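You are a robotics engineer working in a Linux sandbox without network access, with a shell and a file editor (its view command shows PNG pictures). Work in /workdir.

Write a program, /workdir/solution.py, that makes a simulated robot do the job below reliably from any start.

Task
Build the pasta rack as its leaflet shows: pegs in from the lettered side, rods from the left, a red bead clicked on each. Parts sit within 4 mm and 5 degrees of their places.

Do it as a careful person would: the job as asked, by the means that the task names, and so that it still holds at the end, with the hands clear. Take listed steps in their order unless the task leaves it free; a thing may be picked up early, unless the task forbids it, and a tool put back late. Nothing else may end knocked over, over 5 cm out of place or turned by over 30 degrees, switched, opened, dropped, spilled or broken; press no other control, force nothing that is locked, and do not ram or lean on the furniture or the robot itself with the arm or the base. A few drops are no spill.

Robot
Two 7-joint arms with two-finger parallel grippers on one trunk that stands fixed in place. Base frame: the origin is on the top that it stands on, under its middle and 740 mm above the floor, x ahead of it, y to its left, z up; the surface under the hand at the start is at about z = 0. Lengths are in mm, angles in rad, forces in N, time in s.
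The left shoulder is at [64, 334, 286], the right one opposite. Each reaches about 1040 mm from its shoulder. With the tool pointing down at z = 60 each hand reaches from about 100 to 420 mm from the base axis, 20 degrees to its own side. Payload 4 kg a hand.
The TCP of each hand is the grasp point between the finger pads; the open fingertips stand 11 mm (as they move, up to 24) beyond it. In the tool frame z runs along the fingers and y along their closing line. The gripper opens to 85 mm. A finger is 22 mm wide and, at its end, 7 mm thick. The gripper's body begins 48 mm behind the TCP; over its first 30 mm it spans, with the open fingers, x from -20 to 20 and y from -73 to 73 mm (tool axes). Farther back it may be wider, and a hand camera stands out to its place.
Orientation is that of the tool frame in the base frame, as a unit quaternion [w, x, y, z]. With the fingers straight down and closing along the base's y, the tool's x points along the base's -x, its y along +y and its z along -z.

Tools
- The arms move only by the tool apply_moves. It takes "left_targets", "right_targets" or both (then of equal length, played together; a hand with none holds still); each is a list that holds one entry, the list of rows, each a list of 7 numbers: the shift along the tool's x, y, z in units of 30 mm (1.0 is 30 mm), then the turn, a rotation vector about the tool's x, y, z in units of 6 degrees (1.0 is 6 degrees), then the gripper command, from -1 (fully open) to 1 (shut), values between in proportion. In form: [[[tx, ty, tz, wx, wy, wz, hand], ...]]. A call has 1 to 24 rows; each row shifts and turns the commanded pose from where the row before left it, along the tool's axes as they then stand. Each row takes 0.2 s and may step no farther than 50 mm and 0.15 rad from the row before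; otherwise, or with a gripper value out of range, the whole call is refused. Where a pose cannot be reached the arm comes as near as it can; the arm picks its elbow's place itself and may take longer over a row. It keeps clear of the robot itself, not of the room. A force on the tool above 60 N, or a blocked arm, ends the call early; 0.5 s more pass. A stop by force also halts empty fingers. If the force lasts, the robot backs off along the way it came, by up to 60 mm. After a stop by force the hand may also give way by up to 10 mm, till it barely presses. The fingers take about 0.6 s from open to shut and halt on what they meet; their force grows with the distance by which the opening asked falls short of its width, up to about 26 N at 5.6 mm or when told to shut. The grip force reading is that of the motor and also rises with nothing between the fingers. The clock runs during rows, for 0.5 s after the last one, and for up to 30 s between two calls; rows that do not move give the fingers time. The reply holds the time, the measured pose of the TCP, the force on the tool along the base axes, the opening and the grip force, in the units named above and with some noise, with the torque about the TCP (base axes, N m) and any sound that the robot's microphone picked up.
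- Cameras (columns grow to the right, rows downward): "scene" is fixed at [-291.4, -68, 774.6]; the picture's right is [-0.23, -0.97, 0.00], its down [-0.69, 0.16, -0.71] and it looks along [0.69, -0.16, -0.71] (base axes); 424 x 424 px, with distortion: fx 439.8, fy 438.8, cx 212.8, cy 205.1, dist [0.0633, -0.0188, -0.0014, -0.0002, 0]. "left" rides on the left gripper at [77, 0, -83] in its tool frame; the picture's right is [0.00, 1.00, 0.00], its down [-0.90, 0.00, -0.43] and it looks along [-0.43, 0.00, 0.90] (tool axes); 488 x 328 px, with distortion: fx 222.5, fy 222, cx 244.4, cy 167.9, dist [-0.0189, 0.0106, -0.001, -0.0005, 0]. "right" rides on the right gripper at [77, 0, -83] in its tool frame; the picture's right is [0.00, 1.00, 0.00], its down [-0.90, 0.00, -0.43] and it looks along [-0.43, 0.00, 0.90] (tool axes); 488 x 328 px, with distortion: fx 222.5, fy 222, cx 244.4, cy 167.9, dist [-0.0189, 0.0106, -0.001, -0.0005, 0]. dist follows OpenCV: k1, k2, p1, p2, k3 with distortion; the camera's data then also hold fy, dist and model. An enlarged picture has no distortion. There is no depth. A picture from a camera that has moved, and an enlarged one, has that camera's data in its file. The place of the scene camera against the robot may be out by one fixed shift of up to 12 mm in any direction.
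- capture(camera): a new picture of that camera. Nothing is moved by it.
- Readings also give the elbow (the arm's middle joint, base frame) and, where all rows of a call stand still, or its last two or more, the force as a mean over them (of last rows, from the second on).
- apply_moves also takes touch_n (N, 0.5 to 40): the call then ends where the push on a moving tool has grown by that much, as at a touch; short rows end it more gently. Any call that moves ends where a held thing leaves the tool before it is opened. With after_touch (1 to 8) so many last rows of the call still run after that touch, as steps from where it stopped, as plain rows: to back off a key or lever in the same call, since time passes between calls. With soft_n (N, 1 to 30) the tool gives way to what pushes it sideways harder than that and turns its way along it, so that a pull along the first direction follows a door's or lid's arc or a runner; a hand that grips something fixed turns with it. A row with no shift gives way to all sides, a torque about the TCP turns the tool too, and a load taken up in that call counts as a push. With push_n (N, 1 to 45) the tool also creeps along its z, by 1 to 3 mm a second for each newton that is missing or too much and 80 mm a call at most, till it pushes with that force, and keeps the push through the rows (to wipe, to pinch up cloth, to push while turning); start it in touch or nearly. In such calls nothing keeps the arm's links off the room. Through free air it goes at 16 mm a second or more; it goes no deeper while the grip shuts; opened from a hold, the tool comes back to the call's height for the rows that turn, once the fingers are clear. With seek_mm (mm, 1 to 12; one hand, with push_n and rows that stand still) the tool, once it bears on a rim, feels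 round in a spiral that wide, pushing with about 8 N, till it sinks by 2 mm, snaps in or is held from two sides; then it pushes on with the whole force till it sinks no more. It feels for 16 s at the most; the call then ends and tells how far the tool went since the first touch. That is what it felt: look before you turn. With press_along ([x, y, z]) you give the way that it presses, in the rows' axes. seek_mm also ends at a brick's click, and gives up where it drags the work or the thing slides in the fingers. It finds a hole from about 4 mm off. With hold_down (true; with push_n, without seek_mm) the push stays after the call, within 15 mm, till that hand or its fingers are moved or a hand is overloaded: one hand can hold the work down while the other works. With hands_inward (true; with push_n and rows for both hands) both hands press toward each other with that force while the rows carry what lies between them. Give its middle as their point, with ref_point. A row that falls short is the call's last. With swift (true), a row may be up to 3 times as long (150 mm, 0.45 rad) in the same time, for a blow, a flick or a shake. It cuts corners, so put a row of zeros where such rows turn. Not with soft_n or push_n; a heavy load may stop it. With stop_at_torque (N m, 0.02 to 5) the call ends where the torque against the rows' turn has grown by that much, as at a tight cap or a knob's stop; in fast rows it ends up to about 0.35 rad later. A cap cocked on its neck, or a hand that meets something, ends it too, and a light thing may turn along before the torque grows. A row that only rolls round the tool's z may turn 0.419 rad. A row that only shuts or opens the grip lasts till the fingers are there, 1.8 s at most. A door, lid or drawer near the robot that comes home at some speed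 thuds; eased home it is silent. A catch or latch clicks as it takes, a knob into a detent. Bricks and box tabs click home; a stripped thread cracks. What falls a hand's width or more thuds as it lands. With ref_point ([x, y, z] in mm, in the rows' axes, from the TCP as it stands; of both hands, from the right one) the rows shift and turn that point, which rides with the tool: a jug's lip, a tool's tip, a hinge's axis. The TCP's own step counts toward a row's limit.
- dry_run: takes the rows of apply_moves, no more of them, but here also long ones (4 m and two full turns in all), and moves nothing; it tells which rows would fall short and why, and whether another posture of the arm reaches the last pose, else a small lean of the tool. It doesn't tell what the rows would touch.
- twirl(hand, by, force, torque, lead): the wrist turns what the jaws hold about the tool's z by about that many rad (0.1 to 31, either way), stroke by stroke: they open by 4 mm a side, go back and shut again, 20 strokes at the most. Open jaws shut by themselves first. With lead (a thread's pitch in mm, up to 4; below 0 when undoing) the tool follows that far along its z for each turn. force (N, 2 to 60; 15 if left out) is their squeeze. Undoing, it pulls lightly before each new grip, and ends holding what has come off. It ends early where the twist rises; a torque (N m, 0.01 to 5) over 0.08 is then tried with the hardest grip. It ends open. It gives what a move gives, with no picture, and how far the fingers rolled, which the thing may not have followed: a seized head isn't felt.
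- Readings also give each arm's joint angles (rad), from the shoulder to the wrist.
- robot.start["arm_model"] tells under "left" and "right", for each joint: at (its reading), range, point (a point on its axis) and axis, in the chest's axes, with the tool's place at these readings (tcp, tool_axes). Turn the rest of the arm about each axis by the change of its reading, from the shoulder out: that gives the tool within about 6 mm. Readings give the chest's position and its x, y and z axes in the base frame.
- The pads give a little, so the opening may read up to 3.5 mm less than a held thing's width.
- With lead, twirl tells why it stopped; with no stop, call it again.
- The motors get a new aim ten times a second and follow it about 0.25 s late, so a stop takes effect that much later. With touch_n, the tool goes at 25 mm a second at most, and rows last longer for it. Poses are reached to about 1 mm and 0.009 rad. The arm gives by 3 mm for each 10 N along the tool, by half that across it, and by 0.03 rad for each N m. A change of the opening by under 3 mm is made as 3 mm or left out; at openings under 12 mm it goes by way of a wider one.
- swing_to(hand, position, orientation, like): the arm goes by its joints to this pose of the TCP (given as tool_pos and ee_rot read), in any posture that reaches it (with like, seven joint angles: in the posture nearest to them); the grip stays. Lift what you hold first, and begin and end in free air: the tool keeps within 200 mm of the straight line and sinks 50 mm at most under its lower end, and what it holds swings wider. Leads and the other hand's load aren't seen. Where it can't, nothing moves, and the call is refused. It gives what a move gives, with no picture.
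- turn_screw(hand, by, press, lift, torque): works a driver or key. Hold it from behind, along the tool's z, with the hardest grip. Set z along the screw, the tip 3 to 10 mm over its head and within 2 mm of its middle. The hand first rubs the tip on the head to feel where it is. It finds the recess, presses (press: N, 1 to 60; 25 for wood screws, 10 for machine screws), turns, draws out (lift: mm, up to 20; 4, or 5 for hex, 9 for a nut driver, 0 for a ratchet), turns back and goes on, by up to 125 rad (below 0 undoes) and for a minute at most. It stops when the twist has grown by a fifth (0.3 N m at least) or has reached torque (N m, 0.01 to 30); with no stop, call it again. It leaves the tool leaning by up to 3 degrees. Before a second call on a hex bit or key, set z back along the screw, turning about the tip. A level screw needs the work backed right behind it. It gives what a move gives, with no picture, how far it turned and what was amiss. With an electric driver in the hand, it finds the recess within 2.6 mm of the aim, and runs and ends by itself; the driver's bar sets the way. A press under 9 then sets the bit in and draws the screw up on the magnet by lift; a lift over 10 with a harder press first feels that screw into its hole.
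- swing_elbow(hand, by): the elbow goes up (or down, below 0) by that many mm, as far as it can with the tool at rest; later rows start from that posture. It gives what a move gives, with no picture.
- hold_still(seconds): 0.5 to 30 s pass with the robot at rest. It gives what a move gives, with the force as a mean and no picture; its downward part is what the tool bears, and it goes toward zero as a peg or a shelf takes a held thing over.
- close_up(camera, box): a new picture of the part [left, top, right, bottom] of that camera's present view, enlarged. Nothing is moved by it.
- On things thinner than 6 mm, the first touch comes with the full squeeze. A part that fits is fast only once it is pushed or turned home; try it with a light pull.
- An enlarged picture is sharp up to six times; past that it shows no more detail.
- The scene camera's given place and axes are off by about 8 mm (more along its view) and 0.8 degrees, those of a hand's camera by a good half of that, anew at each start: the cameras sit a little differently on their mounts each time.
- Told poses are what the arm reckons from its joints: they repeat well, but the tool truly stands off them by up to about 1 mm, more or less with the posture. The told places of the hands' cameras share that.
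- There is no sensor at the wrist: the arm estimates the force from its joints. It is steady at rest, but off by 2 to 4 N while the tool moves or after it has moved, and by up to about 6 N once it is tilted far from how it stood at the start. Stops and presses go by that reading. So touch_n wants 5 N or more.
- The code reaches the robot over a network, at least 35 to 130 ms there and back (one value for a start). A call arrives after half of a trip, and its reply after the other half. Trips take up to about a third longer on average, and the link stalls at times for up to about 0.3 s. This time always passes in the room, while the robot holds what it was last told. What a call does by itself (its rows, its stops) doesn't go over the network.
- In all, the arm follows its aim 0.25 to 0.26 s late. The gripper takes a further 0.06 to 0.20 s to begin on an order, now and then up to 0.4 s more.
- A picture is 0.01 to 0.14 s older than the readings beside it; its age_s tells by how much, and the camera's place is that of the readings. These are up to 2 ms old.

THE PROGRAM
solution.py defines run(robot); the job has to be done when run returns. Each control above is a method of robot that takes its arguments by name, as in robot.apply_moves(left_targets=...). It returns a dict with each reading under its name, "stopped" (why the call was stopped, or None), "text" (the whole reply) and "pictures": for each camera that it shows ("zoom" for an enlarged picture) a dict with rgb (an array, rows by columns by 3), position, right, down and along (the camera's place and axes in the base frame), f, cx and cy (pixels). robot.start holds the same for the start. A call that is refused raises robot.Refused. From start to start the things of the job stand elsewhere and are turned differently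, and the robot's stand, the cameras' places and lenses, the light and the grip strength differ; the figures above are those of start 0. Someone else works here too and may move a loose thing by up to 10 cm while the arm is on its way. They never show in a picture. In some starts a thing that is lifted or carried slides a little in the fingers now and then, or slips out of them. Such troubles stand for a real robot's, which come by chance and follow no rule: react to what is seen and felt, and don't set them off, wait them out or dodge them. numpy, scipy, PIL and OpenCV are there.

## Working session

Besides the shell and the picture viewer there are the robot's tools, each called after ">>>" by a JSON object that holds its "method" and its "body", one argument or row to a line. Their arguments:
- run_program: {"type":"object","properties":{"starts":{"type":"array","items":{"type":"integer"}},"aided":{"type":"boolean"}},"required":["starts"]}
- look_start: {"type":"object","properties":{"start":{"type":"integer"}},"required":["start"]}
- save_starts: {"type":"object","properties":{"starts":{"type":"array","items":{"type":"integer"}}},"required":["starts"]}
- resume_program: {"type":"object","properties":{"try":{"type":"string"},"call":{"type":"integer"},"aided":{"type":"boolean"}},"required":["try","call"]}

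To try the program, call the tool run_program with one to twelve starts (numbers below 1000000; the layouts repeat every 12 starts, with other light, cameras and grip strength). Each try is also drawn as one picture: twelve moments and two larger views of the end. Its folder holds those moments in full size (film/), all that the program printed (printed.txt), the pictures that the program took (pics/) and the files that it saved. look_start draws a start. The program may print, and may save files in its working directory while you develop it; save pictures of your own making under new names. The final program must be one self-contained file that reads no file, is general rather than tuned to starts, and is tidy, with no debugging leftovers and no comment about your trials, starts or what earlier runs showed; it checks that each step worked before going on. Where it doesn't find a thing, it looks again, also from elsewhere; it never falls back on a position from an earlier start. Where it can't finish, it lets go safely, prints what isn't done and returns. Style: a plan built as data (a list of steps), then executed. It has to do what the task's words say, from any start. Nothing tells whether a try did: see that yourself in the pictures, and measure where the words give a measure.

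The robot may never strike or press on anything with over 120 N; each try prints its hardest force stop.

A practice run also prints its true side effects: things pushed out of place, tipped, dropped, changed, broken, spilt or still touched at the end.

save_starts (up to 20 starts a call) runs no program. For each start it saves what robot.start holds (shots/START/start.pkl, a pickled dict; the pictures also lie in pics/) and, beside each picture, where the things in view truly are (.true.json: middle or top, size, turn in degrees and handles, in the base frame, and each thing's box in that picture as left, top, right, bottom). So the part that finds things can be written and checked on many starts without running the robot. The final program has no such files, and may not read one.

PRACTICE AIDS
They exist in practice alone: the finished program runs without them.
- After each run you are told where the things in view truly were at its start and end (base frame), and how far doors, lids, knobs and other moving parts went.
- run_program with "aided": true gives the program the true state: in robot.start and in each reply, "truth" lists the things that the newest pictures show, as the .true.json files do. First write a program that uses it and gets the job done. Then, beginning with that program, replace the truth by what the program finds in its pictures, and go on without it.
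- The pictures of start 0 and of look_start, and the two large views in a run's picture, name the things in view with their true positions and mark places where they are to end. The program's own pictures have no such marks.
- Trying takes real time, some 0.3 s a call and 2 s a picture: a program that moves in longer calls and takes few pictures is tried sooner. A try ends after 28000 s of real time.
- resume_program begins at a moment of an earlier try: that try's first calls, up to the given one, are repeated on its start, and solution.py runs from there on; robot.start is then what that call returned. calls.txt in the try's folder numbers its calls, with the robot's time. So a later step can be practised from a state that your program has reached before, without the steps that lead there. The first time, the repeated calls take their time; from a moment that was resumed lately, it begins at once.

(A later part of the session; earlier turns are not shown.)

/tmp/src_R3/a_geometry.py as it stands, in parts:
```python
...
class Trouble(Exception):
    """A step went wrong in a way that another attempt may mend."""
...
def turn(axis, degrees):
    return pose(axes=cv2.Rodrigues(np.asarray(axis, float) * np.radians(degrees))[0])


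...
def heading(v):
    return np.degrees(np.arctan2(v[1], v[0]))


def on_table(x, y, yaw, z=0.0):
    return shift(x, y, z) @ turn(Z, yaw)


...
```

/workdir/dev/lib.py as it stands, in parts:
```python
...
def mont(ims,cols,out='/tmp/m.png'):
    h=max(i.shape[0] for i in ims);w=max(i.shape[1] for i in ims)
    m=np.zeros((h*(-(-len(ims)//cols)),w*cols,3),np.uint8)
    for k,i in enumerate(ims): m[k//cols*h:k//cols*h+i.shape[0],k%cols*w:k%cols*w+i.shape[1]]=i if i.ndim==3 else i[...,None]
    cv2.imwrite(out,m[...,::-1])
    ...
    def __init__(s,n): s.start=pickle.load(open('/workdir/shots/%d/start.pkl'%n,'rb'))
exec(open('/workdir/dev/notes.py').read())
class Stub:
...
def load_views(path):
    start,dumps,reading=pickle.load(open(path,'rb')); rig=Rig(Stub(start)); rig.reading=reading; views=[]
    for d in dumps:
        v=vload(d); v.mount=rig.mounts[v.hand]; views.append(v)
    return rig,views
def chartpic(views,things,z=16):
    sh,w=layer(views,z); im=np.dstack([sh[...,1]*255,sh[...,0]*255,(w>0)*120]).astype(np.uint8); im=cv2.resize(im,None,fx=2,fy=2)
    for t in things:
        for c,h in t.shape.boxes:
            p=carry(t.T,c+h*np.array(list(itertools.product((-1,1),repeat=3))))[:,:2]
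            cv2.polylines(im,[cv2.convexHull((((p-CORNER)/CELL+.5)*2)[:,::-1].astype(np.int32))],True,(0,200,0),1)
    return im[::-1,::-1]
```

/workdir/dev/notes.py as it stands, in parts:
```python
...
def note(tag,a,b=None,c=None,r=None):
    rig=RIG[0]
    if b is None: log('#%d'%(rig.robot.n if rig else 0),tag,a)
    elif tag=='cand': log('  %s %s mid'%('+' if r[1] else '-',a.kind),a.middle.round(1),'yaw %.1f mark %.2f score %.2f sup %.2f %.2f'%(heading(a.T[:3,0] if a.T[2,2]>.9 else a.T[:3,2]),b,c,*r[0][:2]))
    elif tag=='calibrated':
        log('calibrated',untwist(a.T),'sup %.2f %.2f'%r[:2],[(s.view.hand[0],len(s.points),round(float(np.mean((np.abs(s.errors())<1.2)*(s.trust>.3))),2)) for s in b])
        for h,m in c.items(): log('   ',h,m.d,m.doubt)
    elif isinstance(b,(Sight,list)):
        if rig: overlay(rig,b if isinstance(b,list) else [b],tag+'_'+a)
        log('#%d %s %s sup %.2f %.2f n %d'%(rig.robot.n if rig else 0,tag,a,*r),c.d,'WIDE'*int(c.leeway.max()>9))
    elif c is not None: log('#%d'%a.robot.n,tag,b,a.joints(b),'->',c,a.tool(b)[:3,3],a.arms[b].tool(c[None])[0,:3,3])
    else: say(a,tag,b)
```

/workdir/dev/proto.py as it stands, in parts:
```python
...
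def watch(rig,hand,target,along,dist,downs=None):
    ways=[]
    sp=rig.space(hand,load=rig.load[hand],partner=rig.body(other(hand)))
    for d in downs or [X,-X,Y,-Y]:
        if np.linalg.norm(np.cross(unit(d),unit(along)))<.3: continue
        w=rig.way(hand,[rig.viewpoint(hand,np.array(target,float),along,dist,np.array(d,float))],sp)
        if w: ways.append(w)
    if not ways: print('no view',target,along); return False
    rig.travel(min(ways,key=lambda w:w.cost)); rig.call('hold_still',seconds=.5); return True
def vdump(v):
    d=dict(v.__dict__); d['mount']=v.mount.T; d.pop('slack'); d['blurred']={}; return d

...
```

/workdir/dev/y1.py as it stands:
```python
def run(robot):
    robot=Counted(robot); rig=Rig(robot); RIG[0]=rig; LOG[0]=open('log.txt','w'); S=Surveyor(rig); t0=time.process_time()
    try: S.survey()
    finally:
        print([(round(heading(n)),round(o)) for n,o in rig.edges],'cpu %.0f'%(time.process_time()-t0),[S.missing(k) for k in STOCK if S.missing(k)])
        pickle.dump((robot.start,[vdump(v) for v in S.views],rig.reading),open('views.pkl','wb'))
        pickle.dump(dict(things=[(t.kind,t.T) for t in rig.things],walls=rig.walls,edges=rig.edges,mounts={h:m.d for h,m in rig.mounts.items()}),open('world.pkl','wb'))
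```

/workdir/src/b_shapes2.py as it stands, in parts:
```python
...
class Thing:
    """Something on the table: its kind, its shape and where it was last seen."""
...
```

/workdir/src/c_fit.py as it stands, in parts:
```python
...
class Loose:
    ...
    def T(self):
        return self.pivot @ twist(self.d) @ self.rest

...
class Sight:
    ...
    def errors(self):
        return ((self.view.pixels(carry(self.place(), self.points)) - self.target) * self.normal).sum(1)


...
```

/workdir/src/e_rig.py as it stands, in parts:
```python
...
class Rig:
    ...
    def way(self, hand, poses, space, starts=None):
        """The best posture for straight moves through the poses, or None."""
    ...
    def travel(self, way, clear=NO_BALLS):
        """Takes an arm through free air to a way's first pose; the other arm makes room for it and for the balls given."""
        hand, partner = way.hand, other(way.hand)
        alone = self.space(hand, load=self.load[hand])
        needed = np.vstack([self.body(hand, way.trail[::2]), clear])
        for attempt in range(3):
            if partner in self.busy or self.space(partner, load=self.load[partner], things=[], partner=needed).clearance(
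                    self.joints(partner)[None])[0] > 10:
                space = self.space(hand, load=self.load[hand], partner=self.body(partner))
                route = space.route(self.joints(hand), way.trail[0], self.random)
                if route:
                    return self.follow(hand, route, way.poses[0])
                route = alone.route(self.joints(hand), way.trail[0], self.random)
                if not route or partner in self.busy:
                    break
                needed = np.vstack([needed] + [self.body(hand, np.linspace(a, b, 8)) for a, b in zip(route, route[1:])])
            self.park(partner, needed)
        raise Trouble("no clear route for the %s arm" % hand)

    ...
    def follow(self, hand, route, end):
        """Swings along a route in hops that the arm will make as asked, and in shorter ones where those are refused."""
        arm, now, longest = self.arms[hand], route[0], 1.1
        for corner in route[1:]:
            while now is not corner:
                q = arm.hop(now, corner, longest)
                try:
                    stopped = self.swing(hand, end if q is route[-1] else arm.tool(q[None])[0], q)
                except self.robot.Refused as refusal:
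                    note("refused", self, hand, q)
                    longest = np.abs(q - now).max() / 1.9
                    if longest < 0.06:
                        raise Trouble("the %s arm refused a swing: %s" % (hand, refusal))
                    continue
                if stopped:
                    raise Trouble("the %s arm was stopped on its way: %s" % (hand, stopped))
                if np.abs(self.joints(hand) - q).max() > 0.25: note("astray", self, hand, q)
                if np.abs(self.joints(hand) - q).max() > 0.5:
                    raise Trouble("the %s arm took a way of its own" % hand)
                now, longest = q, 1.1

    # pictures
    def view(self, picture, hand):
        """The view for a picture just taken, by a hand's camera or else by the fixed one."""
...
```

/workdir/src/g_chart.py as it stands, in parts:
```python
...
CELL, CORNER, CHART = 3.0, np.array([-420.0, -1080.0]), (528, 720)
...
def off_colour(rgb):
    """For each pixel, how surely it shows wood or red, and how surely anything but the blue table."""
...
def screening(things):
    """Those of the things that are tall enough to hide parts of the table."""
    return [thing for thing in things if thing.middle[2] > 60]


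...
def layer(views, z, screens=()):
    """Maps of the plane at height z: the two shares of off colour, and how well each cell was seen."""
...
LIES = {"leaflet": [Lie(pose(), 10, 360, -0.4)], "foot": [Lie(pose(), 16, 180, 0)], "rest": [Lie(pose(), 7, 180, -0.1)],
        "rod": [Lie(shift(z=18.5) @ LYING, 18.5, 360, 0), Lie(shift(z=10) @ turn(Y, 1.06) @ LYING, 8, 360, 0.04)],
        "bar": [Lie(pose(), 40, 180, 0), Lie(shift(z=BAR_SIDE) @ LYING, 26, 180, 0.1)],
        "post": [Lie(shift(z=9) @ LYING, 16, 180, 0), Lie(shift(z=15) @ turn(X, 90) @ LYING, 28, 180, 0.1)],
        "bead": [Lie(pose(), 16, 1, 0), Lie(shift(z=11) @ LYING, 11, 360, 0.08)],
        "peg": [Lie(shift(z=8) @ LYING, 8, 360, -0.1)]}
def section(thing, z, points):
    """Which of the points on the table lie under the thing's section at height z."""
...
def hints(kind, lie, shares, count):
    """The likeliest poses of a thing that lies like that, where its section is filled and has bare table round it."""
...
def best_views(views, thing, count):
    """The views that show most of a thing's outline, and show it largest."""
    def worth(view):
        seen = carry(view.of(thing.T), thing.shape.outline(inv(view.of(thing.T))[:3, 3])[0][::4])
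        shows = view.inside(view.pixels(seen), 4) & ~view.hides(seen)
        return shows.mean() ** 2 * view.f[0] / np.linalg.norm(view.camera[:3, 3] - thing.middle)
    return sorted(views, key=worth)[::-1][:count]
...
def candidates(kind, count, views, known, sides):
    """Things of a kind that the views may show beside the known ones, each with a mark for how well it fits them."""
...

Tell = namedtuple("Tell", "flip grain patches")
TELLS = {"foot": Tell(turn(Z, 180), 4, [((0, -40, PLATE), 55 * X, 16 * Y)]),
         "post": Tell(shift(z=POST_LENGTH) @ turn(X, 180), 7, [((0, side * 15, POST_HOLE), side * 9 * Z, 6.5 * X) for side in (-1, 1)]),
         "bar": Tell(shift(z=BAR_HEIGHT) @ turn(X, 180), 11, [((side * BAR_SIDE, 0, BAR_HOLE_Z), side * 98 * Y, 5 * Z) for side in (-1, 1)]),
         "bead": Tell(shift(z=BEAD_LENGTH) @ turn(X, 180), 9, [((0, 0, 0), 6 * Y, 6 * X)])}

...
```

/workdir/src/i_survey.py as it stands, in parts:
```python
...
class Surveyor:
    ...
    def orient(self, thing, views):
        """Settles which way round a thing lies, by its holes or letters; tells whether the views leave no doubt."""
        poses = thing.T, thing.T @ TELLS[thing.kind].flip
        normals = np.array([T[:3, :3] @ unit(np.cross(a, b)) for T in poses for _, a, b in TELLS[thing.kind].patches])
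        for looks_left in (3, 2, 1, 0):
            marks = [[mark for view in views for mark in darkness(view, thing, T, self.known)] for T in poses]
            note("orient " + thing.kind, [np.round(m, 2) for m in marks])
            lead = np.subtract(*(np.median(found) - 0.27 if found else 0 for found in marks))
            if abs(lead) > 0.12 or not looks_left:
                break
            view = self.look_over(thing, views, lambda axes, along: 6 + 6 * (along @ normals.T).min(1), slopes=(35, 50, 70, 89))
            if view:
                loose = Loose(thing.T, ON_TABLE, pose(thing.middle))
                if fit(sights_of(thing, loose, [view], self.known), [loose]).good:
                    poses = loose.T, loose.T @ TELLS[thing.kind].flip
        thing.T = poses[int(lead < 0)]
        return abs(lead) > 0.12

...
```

```bash
cd /workdir && python3 - <<'E'
p='/workdir/src/g_chart.py'; s=open(p).read()
s=s.replace('"flip grain patches"','"flip grain level patches"')
s=s.replace('Tell(turn(Z, 180), 4, ','Tell(turn(Z, 180), 4, 0.22, ').replace('turn(X, 180), 7, ','turn(X, 180), 7, 0.36, ').replace('turn(X, 180), 11, ','turn(X, 180), 11, 0.42, ').replace('turn(X, 180), 9, ','turn(X, 180), 9, 0.38, ')
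s=s.replace('return shows.mean() ** 2 * view.f[0]','return (shows.sum() / max(len(shows), 1)) ** 2 * view.f[0]')
open(p,'w').write(s)
p='/workdir/src/i_survey.py'; s=open(p).read()
s=s.replace("np.median(found) - 0.27 if","np.median(found) - TELLS[thing.kind].level if")
open(p,'w').write(s)
p='/workdir/src/e_rig.py'; s=open(p).read()
s=s.replace('''                if route:
                    return self.follow(hand, route, way.poses[0])
''','''                if route and self.follow(hand, route, way.poses[0]):
                    return
                if route:
                    continue
''')
s=s.replace("for attempt in range(3):\n            if partner in","for attempt in range(4):\n            if partner in")
s=s.replace('''        """Swings along a route in hops that the arm will make as asked, and in shorter ones where those are refused."""''','''        """Swings along a route in hops, shorter ones where they are refused; tells whether the arm kept to it."""''')
s=s.replace('''                    raise Trouble("the %s arm took a way of its own" % hand)
                now, longest = q, 1.1
''','''                    return False
                now, longest = q, 1.1
        return True
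''')
open(p,'w').write(s)
p='/workdir/dev/notes.py'; s=open(p).read()
s=s.replace("[(s.view.hand[0],len(s.points),round(float(np.mean((np.abs(s.errors())<1.2)*(s.trust>.3))),2)) for s in b])","' '.join('%s%d'%(s.view.hand[0],100*np.mean((np.abs(s.errors())<1.2)*(s.trust>.3))) for s in b))")
open(p,'w').write(s)
E
dev/build.sh dev/proto.py dev/notes.py dev/y1.py
```

```text
(no output)
```

>>> {"method": "run_program", "body": {
  "starts": [1,2,3,4,6,7,8,9,10,11]
}}

```text
start 1: the program ran to its end; ended at 279 s after 111 calls; force stops 0; side effects: none; picture: runs/034_start1/film.png
truly, at the start (base frame, mm): rack foot middle [321.0, 212.0, 27.0], turned 2.0 degrees; rack post middle [595.0, -193.0, 9.0], turned 117.0 degrees; cross bar middle [394.0, -129.0, 22.0], turned -3.0 degrees; locking peg middle [237.0, -266.0, 8.0], turned -107.0 degrees; rack post middle [465.0, -157.0, 9.0], turned 84.0 degrees; cross bar middle [191.0, -44.0, 22.0], turned 96.0 degrees; locking peg middle [380.0, -276.0, 8.0], turned -114.0 degrees; drying rod middle [199.0, 485.0, 19.0], turned -9.0 degrees; drying rod middle [245.0, 478.0, 19.0], turned -9.0 degrees; drying rod middle [290.0, 471.0, 19.0], turned -9.0 degrees; drying rod middle [335.0, 463.0, 19.0], turned -9.0 degrees; drying rod middle [381.0, 456.0, 19.0], turned -9.0 degrees; end bead middle [154.0, 76.0, 11.0], turned -164.0 degrees; end bead middle [134.0, -102.0, 11.0], turned 157.0 degrees; end bead middle [267.0, -115.0, 11.0], turned -62.0 degrees; end bead middle [141.0, -166.0, 11.0], turned -160.0 degrees
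truly, at the end (base frame, mm): rack foot middle [321.0, 212.0, 27.0], turned 2.0 degrees; rack post middle [595.0, -193.0, 9.0], turned 117.0 degrees; cross bar middle [394.0, -129.0, 22.0], turned -3.0 degrees; locking peg middle [237.0, -266.0, 8.0], turned -107.0 degrees; rack post middle [465.0, -157.0, 9.0], turned 84.0 degrees; cross bar middle [191.0, -44.0, 22.0], turned 96.0 degrees; locking peg middle [380.0, -276.0, 8.0], turned -114.0 degrees; drying rod middle [199.0, 485.0, 19.0], turned -9.0 degrees; drying rod middle [245.0, 478.0, 19.0], turned -9.0 degrees; drying rod middle [290.0, 471.0, 19.0], turned -9.0 degrees; drying rod middle [335.0, 463.0, 19.0], turned -9.0 degrees; drying rod middle [381.0, 456.0, 19.0], turned -9.0 degrees; end bead middle [154.0, 76.0, 11.0], turned -164.0 degrees; end bead middle [134.0, -102.0, 11.0], turned 157.0 degrees; end bead middle [267.0, -115.0, 11.0], turned -62.0 degrees; end bead middle [141.0, -166.0, 11.0], turned -160.0 degrees
[(-180, 51), (-90, 589), (0, 747), (90, 885)] cpu 64 [{'bar': 2}]

start 2: the program ran to its end; ended at 312 s after 136 calls; force stops 0; side effects: none; picture: runs/034_start2/film.png
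truly, at the start (base frame, mm): rack foot middle [175.0, 62.0, 27.0], turned 102.0 degrees; rack post middle [523.0, -203.0, 9.0], turned 106.0 degrees; cross bar middle [388.0, -260.0, 22.0], turned -3.0 degrees; locking peg middle [186.0, -421.0, 8.0], turned -123.0 degrees; rack post middle [445.0, -300.0, 9.0], turned 90.0 degrees; cross bar middle [310.0, -248.0, 22.0], turned -170.0 degrees; locking peg middle [284.0, -442.0, 8.0], turned -89.0 degrees; drying rod middle [186.0, 454.0, 19.0], turned -21.0 degrees; drying rod middle [229.0, 437.0, 19.0], turned -21.0 degrees; drying rod middle [272.0, 420.0, 19.0], turned -21.0 degrees; drying rod middle [315.0, 404.0, 19.0], turned -21.0 degrees; drying rod middle [358.0, 387.0, 19.0], turned -21.0 degrees; end bead middle [228.0, -138.0, 11.0], turned -109.0 degrees; end bead middle [132.0, -155.0, 11.0], turned -39.0 degrees; end bead middle [212.0, -266.0, 11.0], turned 127.0 degrees; end bead middle [219.0, -350.0, 11.0], turned 59.0 degrees
truly, at the end (base frame, mm): rack foot middle [175.0, 62.0, 27.0], turned 102.0 degrees; rack post middle [523.0, -203.0, 9.0], turned 106.0 degrees; cross bar middle [388.0, -260.0, 22.0], turned -3.0 degrees; locking peg middle [186.0, -421.0, 8.0], turned -123.0 degrees; rack post middle [445.0, -300.0, 9.0], turned 90.0 degrees; cross bar middle [310.0, -248.0, 22.0], turned -170.0 degrees; locking peg middle [284.0, -442.0, 8.0], turned -89.0 degrees; drying rod middle [186.0, 454.0, 19.0], turned -21.0 degrees; drying rod middle [229.0, 437.0, 19.0], turned -21.0 degrees; drying rod middle [272.0, 420.0, 19.0], turned -21.0 degrees; drying rod middle [315.0, 404.0, 19.0], turned -21.0 degrees; drying rod middle [358.0, 387.0, 19.0], turned -21.0 degrees;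 end bead middle [228.0, -138.0, 11.0], turned -109.0 degrees; end bead middle [132.0, -155.0, 11.0], turned -39.0 degrees; end bead middle [212.0, -266.0, 11.0], turned 127.0 degrees; end bead middle [219.0, -350.0, 11.0], turned 59.0 degrees
[(-180, 50), (-90, 689), (0, 747), (90, 795)] cpu 79 [{'bar': 2}]

start 3: the program ran to its end; ended at 242 s after 112 calls; force stops 0; side effects: none; picture: runs/034_start3/film.png
truly, at the start (base frame, mm): rack foot middle [286.0, 207.0, 27.0], turned 19.0 degrees; rack post middle [543.0, -147.0, 9.0], turned 108.0 degrees; cross bar middle [385.0, -182.0, 22.0], turned 4.0 degrees; locking peg middle [308.0, -264.0, 8.0], turned -77.0 degrees; rack post middle [450.0, -240.0, 9.0], turned 88.0 degrees; cross bar middle [323.0, -126.0, 22.0], turned 0.0 degrees; locking peg middle [270.0, -336.0, 8.0], turned -123.0 degrees; drying rod middle [229.0, 479.0, 19.0], turned 2.0 degrees; drying rod middle [275.0, 481.0, 19.0], turned 2.0 degrees; drying rod middle [321.0, 483.0, 19.0], turned 2.0 degrees; drying rod middle [367.0, 485.0, 19.0], turned 2.0 degrees; drying rod middle [413.0, 487.0, 19.0], turned 2.0 degrees; end bead middle [222.0, -37.0, 11.0], turned -134.0 degrees; end bead middle [197.0, -118.0, 11.0], turned -104.0 degrees; end bead middle [276.0, -103.0, 11.0], turned -155.0 degrees; end bead middle [107.0, -162.0, 11.0], turned 143.0 degrees
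truly, at the end (base frame, mm): rack foot middle [286.0, 207.0, 27.0], turned 19.0 degrees; rack post middle [543.0, -147.0, 9.0], turned 108.0 degrees; cross bar middle [385.0, -182.0, 22.0], turned 4.0 degrees; locking peg middle [308.0, -264.0, 8.0], turned -77.0 degrees; rack post middle [450.0, -240.0, 9.0], turned 88.0 degrees; cross bar middle [323.0, -126.0, 22.0], turned 0.0 degrees; locking peg middle [270.0, -336.0, 8.0], turned -123.0 degrees; drying rod middle [229.0, 479.0, 19.0], turned 2.0 degrees; drying rod middle [275.0, 481.0, 19.0], turned 2.0 degrees; drying rod middle [321.0, 483.0, 19.0], turned 2.0 degrees; drying rod middle [367.0, 485.0, 19.0], turned 2.0 degrees; drying rod middle [413.0, 487.0, 19.0], turned 2.0 degrees; end bead middle [222.0, -37.0, 11.0], turned -134.0 degrees; end bead middle [276.0, -103.0, 11.0], turned -155.0 degrees
[(-180, 51), (-90, 591), (0, 744), (90, 888)] cpu 63 []

start 4: the program ran to its end; ended at 228 s after 94 calls; force stops 0; side effects: none; picture: runs/034_start4/film.png
truly, at the start (base frame, mm): rack foot middle [282.0, 182.0, 27.0], turned 16.0 degrees; rack post middle [528.0, -208.0, 9.0], turned 101.0 degrees; cross bar middle [390.0, -105.0, 22.0], turned 1.0 degrees; locking peg middle [306.0, -298.0, 8.0], turned -86.0 degrees; rack post middle [443.0, -210.0, 9.0], turned 89.0 degrees; cross bar middle [310.0, -153.0, 22.0], turned -5.0 degrees; locking peg middle [260.0, -361.0, 8.0], turned -83.0 degrees; drying rod middle [169.0, 493.0, 19.0], turned 9.0 degrees; drying rod middle [214.0, 500.0, 19.0], turned 9.0 degrees; drying rod middle [260.0, 507.0, 19.0], turned 9.0 degrees; drying rod middle [305.0, 514.0, 19.0], turned 9.0 degrees; drying rod middle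 [351.0, 521.0, 19.0], turned 9.0 degrees; end bead middle [172.0, 1.0, 11.0], turned 11.0 degrees; end bead middle [237.0, -43.0, 11.0], turned -21.0 degrees; end bead middle [125.0, -43.0, 11.0], turned -134.0 degrees; end bead middle [171.0, -148.0, 11.0], turned -18.0 degrees
truly, at the end (base frame, mm): rack foot middle [282.0, 182.0, 27.0], turned 16.0 degrees; rack post middle [528.0, -208.0, 9.0], turned 101.0 degrees; cross bar middle [390.0, -105.0, 22.0], turned 1.0 degrees; locking peg middle [306.0, -298.0, 8.0], turned -86.0 degrees; rack post middle [443.0, -210.0, 9.0], turned 89.0 degrees; cross bar middle [310.0, -153.0, 22.0], turned -5.0 degrees; locking peg middle [260.0, -361.0, 8.0], turned -83.0 degrees; drying rod middle [169.0, 493.0, 19.0], turned 9.0 degrees; drying rod middle [214.0, 500.0, 19.0], turned 9.0 degrees; drying rod middle [260.0, 507.0, 19.0], turned 9.0 degrees; drying rod middle [305.0, 514.0, 19.0], turned 9.0 degrees; drying rod middle [351.0, 521.0, 19.0], turned 9.0 degrees; end bead middle [172.0, 1.0, 11.0], turned 11.0 degrees; end bead middle [237.0, -43.0, 11.0], turned -21.0 degrees; end bead middle [125.0, -43.0, 11.0], turned -134.0 degrees; end bead middle [171.0, -148.0, 11.0], turned -18.0 degrees
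[(-180, 48), (-90, 587), (0, 744), (90, 882)] cpu 63 []

start 6: the program crashed; ended at 88 s after 47 calls; force stops 0; side effects: none; picture: runs/034_start6/film.png
truly, at the start (base frame, mm): rack foot middle [206.0, 55.0, 27.0], turned 108.0 degrees; rack post middle [492.0, -290.0, 9.0], turned 91.0 degrees; cross bar middle [583.0, -330.0, 22.0], turned 164.0 degrees; locking peg middle [359.0, -301.0, 8.0], turned -77.0 degrees; rack post middle [445.0, -300.0, 9.0], turned 90.0 degrees; cross bar middle [375.0, -143.0, 22.0], turned -12.0 degrees; locking peg middle [366.0, -399.0, 8.0], turned -113.0 degrees; drying rod middle [152.0, 410.0, 19.0], turned 5.0 degrees; drying rod middle [197.0, 414.0, 19.0], turned 5.0 degrees; drying rod middle [243.0, 418.0, 19.0], turned 5.0 degrees; drying rod middle [289.0, 422.0, 19.0], turned 5.0 degrees; drying rod middle [335.0, 426.0, 19.0], turned 5.0 degrees; end bead middle [255.0, -172.0, 11.0], turned -137.0 degrees; end bead middle [187.0, -147.0, 11.0], turned -73.0 degrees; end bead middle [124.0, -201.0, 11.0], turned 60.0 degrees; end bead middle [228.0, -318.0, 11.0], turned -8.0 degrees
truly, at the end (base frame, mm): rack foot middle [206.0, 55.0, 27.0], turned 108.0 degrees; rack post middle [492.0, -290.0, 9.0], turned 91.0 degrees; cross bar middle [583.0, -330.0, 22.0], turned 164.0 degrees; locking peg middle [359.0, -301.0, 8.0], turned -77.0 degrees; rack post middle [445.0, -300.0, 9.0], turned 90.0 degrees; cross bar middle [375.0, -143.0, 22.0], turned -12.0 degrees; locking peg middle [366.0, -399.0, 8.0], turned -113.0 degrees; drying rod middle [152.0, 410.0, 19.0], turned 5.0 degrees; drying rod middle [197.0, 414.0, 19.0], turned 5.0 degrees; drying rod middle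 [243.0, 418.0, 19.0], turned 5.0 degrees; drying rod middle [289.0, 422.0, 19.0], turned 5.0 degrees; drying rod middle [335.0, 426.0, 19.0], turned 5.0 degrees; end bead middle [255.0, -172.0, 11.0], turned -137.0 degrees; end bead middle [187.0, -147.0, 11.0], turned -73.0 degrees; end bead middle [124.0, -201.0, 11.0], turned 60.0 degrees; end bead middle [228.0, -318.0, 11.0], turned -8.0 degrees
[(180, 57), (-90, 684), (0, 746), (90, 799)] cpu 14 [{'foot': 1}, {'rod': 5}, {'rest': 1}, {'bar': 2, 'post': 2}, {'bead': 5}, {'peg': 2}]
Traceback (most recent call last):
  File "solution.py", line 2244, in run
    try: S.survey()
         ~~~~~~~~^^
  File "solution.py", line 1854, in survey
    raise Trouble("the foot or the leaflet is not to be seen")
<run_path>.Trouble: the foot or the leaflet is not to be seen

During handling of the above exception, another exception occurred:

Traceback (most recent call last):
  File "solution.py", line 2247, in run
    pickle.dump((robot.start,[vdump(v) for v in S.views],rig.reading),open('views.pkl','wb'))
                                                ^^^^^^^
AttributeError: 'Surveyor' object has no attribute 'views'

start 7: the program ran to its end; ended at 255 s after 107 calls; force stops 0; side effects: none; picture: runs/034_start7/film.png
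truly, at the start (base frame, mm): rack foot middle [258.0, 317.0, 27.0], turned -92.0 degrees; rack post middle [555.0, 18.0, 9.0], turned 79.0 degrees; cross bar middle [251.0, 22.0, 22.0], turned 3.0 degrees; locking peg middle [257.0, -132.0, 8.0], turned -110.0 degrees; rack post middle [359.0, -11.0, 9.0], turned 103.0 degrees; cross bar middle [223.0, -289.0, 22.0], turned 60.0 degrees; locking peg middle [190.0, -196.0, 8.0], turned -92.0 degrees; drying rod middle [172.0, 680.0, 19.0], turned -1.0 degrees; drying rod middle [217.0, 679.0, 19.0], turned -1.0 degrees; drying rod middle [263.0, 678.0, 19.0], turned -1.0 degrees; drying rod middle [309.0, 677.0, 19.0], turned -1.0 degrees; drying rod middle [355.0, 676.0, 19.0], turned -1.0 degrees; end bead middle [51.0, 85.0, 11.0], turned -31.0 degrees; end bead middle [146.0, 48.0, 11.0], turned -134.0 degrees; rod rest middle [264.0, 680.0, 10.0], turned -91.0 degrees; leaflet middle [516.0, 365.0, 133.0], turned -91.0 degrees
truly, at the end (base frame, mm): rack foot middle [258.0, 317.0, 27.0], turned -92.0 degrees; rack post middle [555.0, 18.0, 9.0], turned 79.0 degrees; cross bar middle [251.0, 22.0, 22.0], turned 3.0 degrees; locking peg middle [257.0, -132.0, 8.0], turned -110.0 degrees; rack post middle [359.0, -11.0, 9.0], turned 103.0 degrees; cross bar middle [223.0, -289.0, 22.0], turned 60.0 degrees; locking peg middle [190.0, -196.0, 8.0], turned -92.0 degrees; drying rod middle [172.0, 680.0, 19.0], turned -1.0 degrees; drying rod middle [217.0, 679.0, 19.0], turned -1.0 degrees; drying rod middle [263.0, 678.0, 19.0], turned -1.0 degrees; drying rod middle [309.0, 677.0, 19.0], turned -1.0 degrees; drying rod middle [355.0, 676.0, 19.0], turned -1.0 degrees; end bead middle [173.0, 103.0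, 11.0], turned 11.0 degrees; end bead middle [51.0, 85.0, 11.0], turned -31.0 degrees; end bead middle [146.0, 48.0, 11.0], turned -134.0 degrees
[(180, 102), (-90, 434), (0, 694), (90, 1049)] cpu 64 []

start 8: the program ran to its end; ended at 238 s after 98 calls; force stops 0; side effects: none; picture: runs/034_start8/film.png
truly, at the start (base frame, mm): rack foot middle [244.0, 258.0, 27.0], turned -95.0 degrees; rack post middle [548.0, -122.0, 9.0], turned 64.0 degrees; cross bar middle [422.0, 229.0, 22.0], turned 159.0 degrees; locking peg middle [348.0, -133.0, 8.0], turned -77.0 degrees; rack post middle [426.0, -58.0, 9.0], turned 90.0 degrees; cross bar middle [167.0, -139.0, 22.0], turned 27.0 degrees; locking peg middle [404.0, -233.0, 8.0], turned -61.0 degrees; drying rod middle [178.0, 594.0, 19.0], turned 16.0 degrees; drying rod middle [222.0, 607.0, 19.0], turned 16.0 degrees; drying rod middle [266.0, 619.0, 19.0], turned 16.0 degrees; drying rod middle [310.0, 632.0, 19.0], turned 16.0 degrees; drying rod middle [355.0, 645.0, 19.0], turned 16.0 degrees; end bead middle [257.0, 62.0, 11.0], turned -104.0 degrees; end bead middle [64.0, 108.0, 11.0], turned 113.0 degrees; end bead middle [173.0, 34.0, 11.0], turned -102.0 degrees; end bead middle [260.0, -91.0, 11.0], turned -71.0 degrees
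truly, at the end (base frame, mm): rack foot middle [244.0, 258.0, 27.0], turned -95.0 degrees; rack post middle [548.0, -122.0, 9.0], turned 64.0 degrees; cross bar middle [422.0, 229.0, 22.0], turned 159.0 degrees; locking peg middle [348.0, -133.0, 8.0], turned -77.0 degrees; rack post middle [426.0, -58.0, 9.0], turned 90.0 degrees; cross bar middle [167.0, -139.0, 22.0], turned 27.0 degrees; locking peg middle [404.0, -233.0, 8.0], turned -61.0 degrees; drying rod middle [178.0, 594.0, 19.0], turned 16.0 degrees; drying rod middle [222.0, 607.0, 19.0], turned 16.0 degrees; drying rod middle [266.0, 619.0, 19.0], turned 16.0 degrees; drying rod middle [310.0, 632.0, 19.0], turned 16.0 degrees; drying rod middle [355.0, 645.0, 19.0], turned 16.0 degrees; end bead middle [64.0, 108.0, 11.0], turned 113.0 degrees; end bead middle [173.0, 34.0, 11.0], turned -102.0 degrees; end bead middle [260.0, -91.0, 11.0], turned -71.0 degrees; end bead middle [256.0, -192.0, 11.0], turned -79.0 degrees
[(180, 55), (-90, 480), (0, 743), (90, 987)] cpu 65 [{'bar': 1}]

start 9: the program ran to its end; ended at 272 s after 109 calls; force stops 0; side effects: none; picture: runs/034_start9/film.png
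truly, at the start (base frame, mm): rack foot middle [265.0, 173.0, 27.0], turned 14.0 degrees; rack post middle [573.0, -194.0, 9.0], turned 117.0 degrees; cross bar middle [334.0, -158.0, 22.0], turned -8.0 degrees; locking peg middle [314.0, -295.0, 8.0], turned -98.0 degrees; rack post middle [428.0, -71.0, 9.0], turned 79.0 degrees; cross bar middle [111.0, -107.0, 22.0], turned -5.0 degrees; locking peg middle [314.0, -367.0, 8.0], turned -60.0 degrees; drying rod middle [166.0, 546.0, 19.0], turned -18.0 degrees; drying rod middle [209.0, 532.0, 19.0], turned -18.0 degrees; drying rod middle [253.0, 518.0, 19.0], turned -18.0 degrees; drying rod middle [297.0, 504.0, 19.0], turned -18.0 degrees; drying rod middle [341.0, 490.0, 19.0], turned -18.0 degrees; end bead middle [218.0, 16.0, 11.0], turned 28.0 degrees; end bead middle [164.0, -100.0, 11.0], turned -64.0 degrees; end bead middle [301.0, -5.0, 11.0], turned 62.0 degrees; end bead middle [257.0, -152.0, 11.0], turned 57.0 degrees
truly, at the end (base frame, mm): rack foot middle [265.0, 173.0, 27.0], turned 14.0 degrees; rack post middle [573.0, -194.0, 9.0], turned 117.0 degrees; cross bar middle [334.0, -158.0, 22.0], turned -8.0 degrees; locking peg middle [314.0, -295.0, 8.0], turned -98.0 degrees; rack post middle [428.0, -71.0, 9.0], turned 79.0 degrees; cross bar middle [111.0, -107.0, 22.0], turned -5.0 degrees; locking peg middle [314.0, -367.0, 8.0], turned -60.0 degrees; drying rod middle [166.0, 546.0, 19.0], turned -18.0 degrees; drying rod middle [209.0, 532.0, 19.0], turned -18.0 degrees; drying rod middle [253.0, 518.0, 19.0], turned -18.0 degrees; drying rod middle [297.0, 504.0, 19.0], turned -18.0 degrees; drying rod middle [341.0, 490.0, 19.0], turned -18.0 degrees; end bead middle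 [218.0, 16.0, 11.0], turned 28.0 degrees; end bead middle [164.0, -100.0, 11.0], turned -64.0 degrees; end bead middle [301.0, -5.0, 11.0], turned 62.0 degrees; end bead middle [257.0, -152.0, 11.0], turned 57.0 degrees
[(-180, 50), (-90, 591), (0, 748), (90, 887)] cpu 73 [{'bar': 2}]

start 10: the program ran to its end; ended at 254 s after 108 calls; force stops 0; side effects: none; picture: runs/034_start10/film.png
truly, at the start (base frame, mm): rack foot middle [283.0, 58.0, 27.0], turned -94.0 degrees; rack post middle [521.0, -237.0, 9.0], turned 92.0 degrees; cross bar middle [393.0, -183.0, 22.0], turned 2.0 degrees; locking peg middle [249.0, -380.0, 8.0], turned -95.0 degrees; rack post middle [460.0, -289.0, 9.0], turned 92.0 degrees; cross bar middle [334.0, -255.0, 22.0], turned -6.0 degrees; locking peg middle [324.0, -465.0, 8.0], turned -72.0 degrees; drying rod middle [257.0, 393.0, 19.0], turned 0.0 degrees; drying rod middle [303.0, 392.0, 19.0], turned 0.0 degrees; drying rod middle [349.0, 392.0, 19.0], turned 0.0 degrees; drying rod middle [395.0, 392.0, 19.0], turned 0.0 degrees; drying rod middle [441.0, 392.0, 19.0], turned 0.0 degrees; end bead middle [257.0, -128.0, 11.0], turned -57.0 degrees; end bead middle [88.0, -181.0, 11.0], turned -26.0 degrees; end bead middle [146.0, -208.0, 11.0], turned -114.0 degrees; end bead middle [142.0, -350.0, 11.0], turned -123.0 degrees
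truly, at the end (base frame, mm): rack foot middle [283.0, 58.0, 27.0], turned -94.0 degrees; rack post middle [521.0, -237.0, 9.0], turned 92.0 degrees; cross bar middle [393.0, -183.0, 22.0], turned 2.0 degrees; locking peg middle [249.0, -380.0, 8.0], turned -95.0 degrees; rack post middle [460.0, -289.0, 9.0], turned 92.0 degrees; cross bar middle [334.0, -255.0, 22.0], turned -6.0 degrees; locking peg middle [324.0, -465.0, 8.0], turned -72.0 degrees; drying rod middle [257.0, 393.0, 19.0], turned 0.0 degrees; drying rod middle [303.0, 392.0, 19.0], turned 0.0 degrees; drying rod middle [349.0, 392.0, 19.0], turned 0.0 degrees; drying rod middle [395.0, 392.0, 19.0], turned 0.0 degrees; drying rod middle [441.0, 392.0, 19.0], turned 0.0 degrees; end bead middle [257.0, -128.0, 11.0], turned -57.0 degrees; end bead middle [88.0, -181.0, 11.0], turned -26.0 degrees; end bead middle [146.0, -208.0, 11.0], turned -114.0 degrees; end bead middle [133.0, -302.0, 11.0], turned 43.0 degrees
[(-180, 49), (-90, 690), (0, 750), (90, 795)] cpu 61 []

start 11: the program ran to its end; ended at 251 s after 97 calls; force stops 0; side effects: none; picture: runs/034_start11/film.png
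truly, at the start (base frame, mm): rack foot middle [299.0, 212.0, 27.0], turned -29.0 degrees; rack post middle [291.0, -256.0, 9.0], turned 29.0 degrees; cross bar middle [184.0, -64.0, 22.0], turned -47.0 degrees; locking peg middle [35.0, -154.0, 8.0], turned -135.0 degrees; rack post middle [168.0, -165.0, 9.0], turned 48.0 degrees; cross bar middle [98.0, -20.0, 22.0], turned -39.0 degrees; locking peg middle [18.0, -205.0, 8.0], turned -156.0 degrees; drying rod middle [477.0, 547.0, 19.0], turned -60.0 degrees; drying rod middle [500.0, 507.0, 19.0], turned -60.0 degrees; drying rod middle [523.0, 467.0, 19.0], turned -60.0 degrees; drying rod middle [546.0, 427.0, 19.0], turned -60.0 degrees; drying rod middle [568.0, 387.0, 19.0], turned -60.0 degrees; end bead middle [133.0, 135.0, 11.0], turned -154.0 degrees; end bead middle [43.0, 118.0, 11.0], turned 158.0 degrees; end bead middle [30.0, 173.0, 11.0], turned -134.0 degrees; end bead middle [96.0, 72.0, 11.0], turned 175.0 degrees
truly, at the end (base frame, mm): rack foot middle [299.0, 212.0, 27.0], turned -29.0 degrees; rack post middle [291.0, -256.0, 9.0], turned 29.0 degrees; cross bar middle [184.0, -64.0, 22.0], turned -47.0 degrees; locking peg middle [35.0, -154.0, 8.0], turned -135.0 degrees; rack post middle [168.0, -165.0, 9.0], turned 48.0 degrees; cross bar middle [98.0, -20.0, 22.0], turned -39.0 degrees; locking peg middle [18.0, -205.0, 8.0], turned -156.0 degrees; drying rod middle [477.0, 547.0, 19.0], turned -60.0 degrees; drying rod middle [500.0, 507.0, 19.0], turned -60.0 degrees; drying rod middle [523.0, 467.0, 19.0], turned -60.0 degrees; drying rod middle [546.0, 427.0, 19.0], turned -60.0 degrees; drying rod middle [568.0, 387.0, 19.0], turned -60.0 degrees; end bead middle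 [133.0, 135.0, 11.0], turned -154.0 degrees; end bead middle [43.0, 118.0, 11.0], turned 158.0 degrees; end bead middle [30.0, 173.0, 11.0], turned -134.0 degrees; end bead middle [96.0, 72.0, 11.0], turned 175.0 degrees
[(135, 253), (-135, 387), (-45, 546), (45, 1085)] cpu 71 []
```

```bash
cd /workdir; ls -l --time-style=full-iso runs/034*/solution.py runs/034*/printed.txt | awk '{print substr($7,1,8),$9}' | sort | tr '\n' ' '; echo; for s in 1 8 6; do echo == $s; grep -v '^    \|^calib\|bead\| rod ' runs/034_start$s/log.txt | cut -c1-130; done
```

```text
03:55:05 runs/034_start4/solution.py 03:55:05 runs/034_start9/solution.py 03:55:06 runs/034_start2/solution.py 03:55:06 runs/034_start6/solution.py 03:55:29 runs/034_start1/solution.py 03:55:29 runs/034_start3/solution.py 03:55:30 runs/034_start10/solution.py 03:55:30 runs/034_start11/solution.py 03:55:51 runs/034_start7/solution.py 03:55:51 runs/034_start8/solution.py 03:56:43 runs/034_start6/printed.txt 04:00:29 runs/034_start4/printed.txt 04:00:59 runs/034_start3/printed.txt 04:01:06 runs/034_start10/printed.txt 04:01:16 runs/034_start9/printed.txt 04:01:18 runs/034_start7/printed.txt 04:01:21 runs/034_start8/printed.txt 04:01:23 runs/034_start11/printed.txt 04:01:32 runs/034_start1/printed.txt 04:01:41 runs/034_start2/printed.txt 
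== 1
  + leaflet mid [612.2 199.4 132.5] yaw -97.0 mark 1.54 score 0.42 sup 0.73 0.71
  + foot mid [322.2 209.2  27. ] yaw 2.2 mark 1.28 score 0.68 sup 0.67 0.53
#81 orient foot [array([0.33, 0.35, 0.29, 0.4 , 0.35, 0.37, 0.33, 0.37]), array([0.02, 0.11, 0.04, 0.03])]
  + leaflet mid [610.9 203.2 132.5] yaw -96.8 mark 1.44 score 0.42 sup 0.73 0.51
  + rest mid [291.  470.4   7. ] yaw 81.0 mark 1.29 score 0.61 sup 0.62 0.54
  + post mid [ 464.8 -159.2    9. ] yaw 84.1 mark 1.56 score 0.78 sup 0.83 0.74
  + post mid [ 595.  -194.7    9. ] yaw 117.5 mark 1.47 score 0.71 sup 0.81 0.70
#81 orient post [array([], dtype=float64), array([], dtype=float64)]
#85 orient post [array([0.49]), array([0.56])]
#89 orient post [array([0.49, 0.52]), array([0.55, 0.63])]
#95 orient post [array([0.49, 0.52, 0.32]), array([0.55, 0.61, 0.74])]
#95 orient post [array([0.23]), array([0.48, 0.49])]
  + peg mid [ 379.5 -277.9    8. ] yaw -24.0 mark 1.41 score 0.45 sup 0.88 0.84
  + peg mid [ 236.8 -268.6    8. ] yaw -17.5 mark 1.34 score 0.32 sup 0.93 0.92
== 8
#1 peer no clear route for the right arm t=1.6 pos [374.4 -38.3 350.2] F [-0.1  0.5 -1. ] open 85.2 0.0 | None | []
  + leaflet mid [615.3 255.4 132.5] yaw -84.7 mark 1.41 score 0.39 sup 0.71 0.52
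  - foot mid [248.1 259.4  27. ] yaw 85.5 mark 0.96 score 0.53 sup 0.43 0.42
#71 orient foot [array([0.3 , 0.27, 0.04, 0.03, 0.06]), array([0.32, 0.57, 0.41, 0.47])]
  + leaflet mid [606.8 254.8 132.5] yaw -84.9 mark 1.56 score 0.45 sup 0.74 0.68
  + rest mid [266.  620.4   7. ] yaw 106.1 mark 1.47 score 0.63 sup 0.75 0.73
  + post mid [426.1 -58.5   9. ] yaw 89.8 mark 1.65 score 0.81 sup 0.86 0.82
  + bar mid [422.  228.1  21.5] yaw 158.7 mark 1.60 score 0.70 sup 0.92 0.88
  + post mid [ 548.5 -123.7    9. ] yaw 62.8 mark 1.37 score 0.57 sup 0.78 0.82
#71 orient post [array([], dtype=float64), array([], dtype=float64)]
#75 orient post [array([0.18]), array([0.72])]
#75 orient bar [array([0.41, 0.51, 0.48]), array([0.09, 0.11, 0.09])]
#75 orient post [array([0.16]), array([0.38, 0.62])]
  + peg mid [ 348.  -133.6    8. ] yaw 13.7 mark 1.60 score 0.60 sup 0.87 0.93
  + peg mid [ 403.1 -234.4    8. ] yaw 28.9 mark 1.55 score 0.62 sup 0.86 0.78
== 6
  + leaflet mid [560.7 116.  132.5] yaw -91.2 mark 1.25 score 0.29 sup 0.60 0.52
```

```bash
cd /workdir && cat >> dev/lib.py <<'E'
def load_world(d,views=True):
    w=pickle.load(open(d+'/world.pkl','rb')); rig,vs=load_views(d+'/views.pkl')
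    for h,m in w['mounts'].items(): rig.mounts[h].d[:]=m
    rig.things=[Thing(k,T) for k,T in w['things']]; rig.walls,rig.edges=w['walls'],w['edges']
    return rig,vs
E
cat > /tmp/t4.py <<'E'
exec(open('/workdir/dev/lib.py').read())
ims=[]
for s in (1,9):
    rig,views=load_world('runs/034_start%d'%s); known=[t for t in rig.things if t.kind in ('leaflet','foot','rod','rest')]
    for m,t,sc,r in sorted(candidates('bar',2,views,known,rig.edges),key=lambda e:-e[0])[:6]: print(t.middle,heading(t.T[:3,0]),round(m,2),round(sc,2),np.array(r))
    ims.append(chartpic(views,rig.things,40)[250:820,400:1100])
mont(ims,2)
E
python3 /tmp/t4.py
```

```text
[ 593.15 -203.8    14.  ] 0.0 0.63 0.43 [   0.33    0.27 1467.  ]
[ 592.48 -215.48   21.5 ] 27.550189318390146 0.58 0.29 [   0.35    0.23 1413.  ]
[ 573.14 -204.47   14.  ] 0.0 0.46 0.31 [   0.24    0.26 1464.  ]
```

View /tmp/m.png

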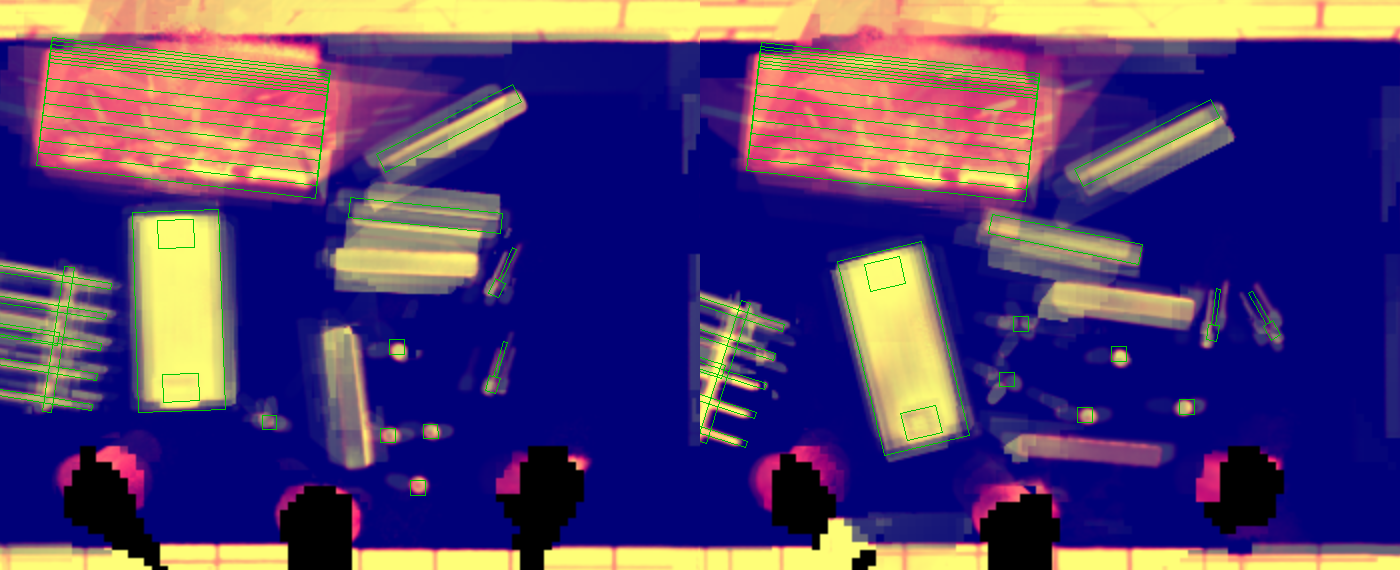

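```bash
cd /workdir && cat > /tmp/t4.py <<'E'
exec(open('/workdir/dev/lib.py').read())
ims=[]
for s,T in ((1,on_table(394,-129,-3)),(9,on_table(111,-107,-5))):
    rig,views=load_world('runs/034_start%d'%s); known=[t for t in rig.things if t.kind in ('leaflet','foot','rod','rest')]
    sh,w=layer(views,40,screening(known)); cells = CORNER + CELL * np.stack(np.indices(CHART), -1)
    m=section(Thing('bar',T),40,cells); print(sh[m].mean(0),w[m].mean(), np.isnan(sh).sum())
    print([(round(a,2),b[:2,3]) for a,b in hints('bar',LIES['bar'][0],np.where(w>0,sh[...,0],.35).astype(np.float32),5)])
    for v in best_views(views,Thing('bar',T),2):
        oc=off_colour(v.rgb); ims+=[v.rgb,(oc[...,0]*255).astype(np.uint8),(oc[...,1]*255).astype(np.uint8)]
mont(ims,3)
E
python3 /tmp/t4.py
```

```text
[0.84 0.9 ] 6.9370403 0
[(np.float32(0.44), array([ -54., -174.])), (np.float32(0.41), array([ 360., -597.])), (np.float32(0.4), array([ -48., -444.])), (np.float32(0.4), array([609., 891.])), (np.float32(0.38), array([  87., -597.]))]
[0.33 0.57] 3.3307457 0
[(np.float32(0.5), array([ 633., -594.])), (np.float32(0.41), array([ 363., -594.])), (np.float32(0.41), array([ -51., -162.])), (np.float32(0.4), array([-51., 660.])), (np.float32(0.39), array([  90., -597.]))]
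```

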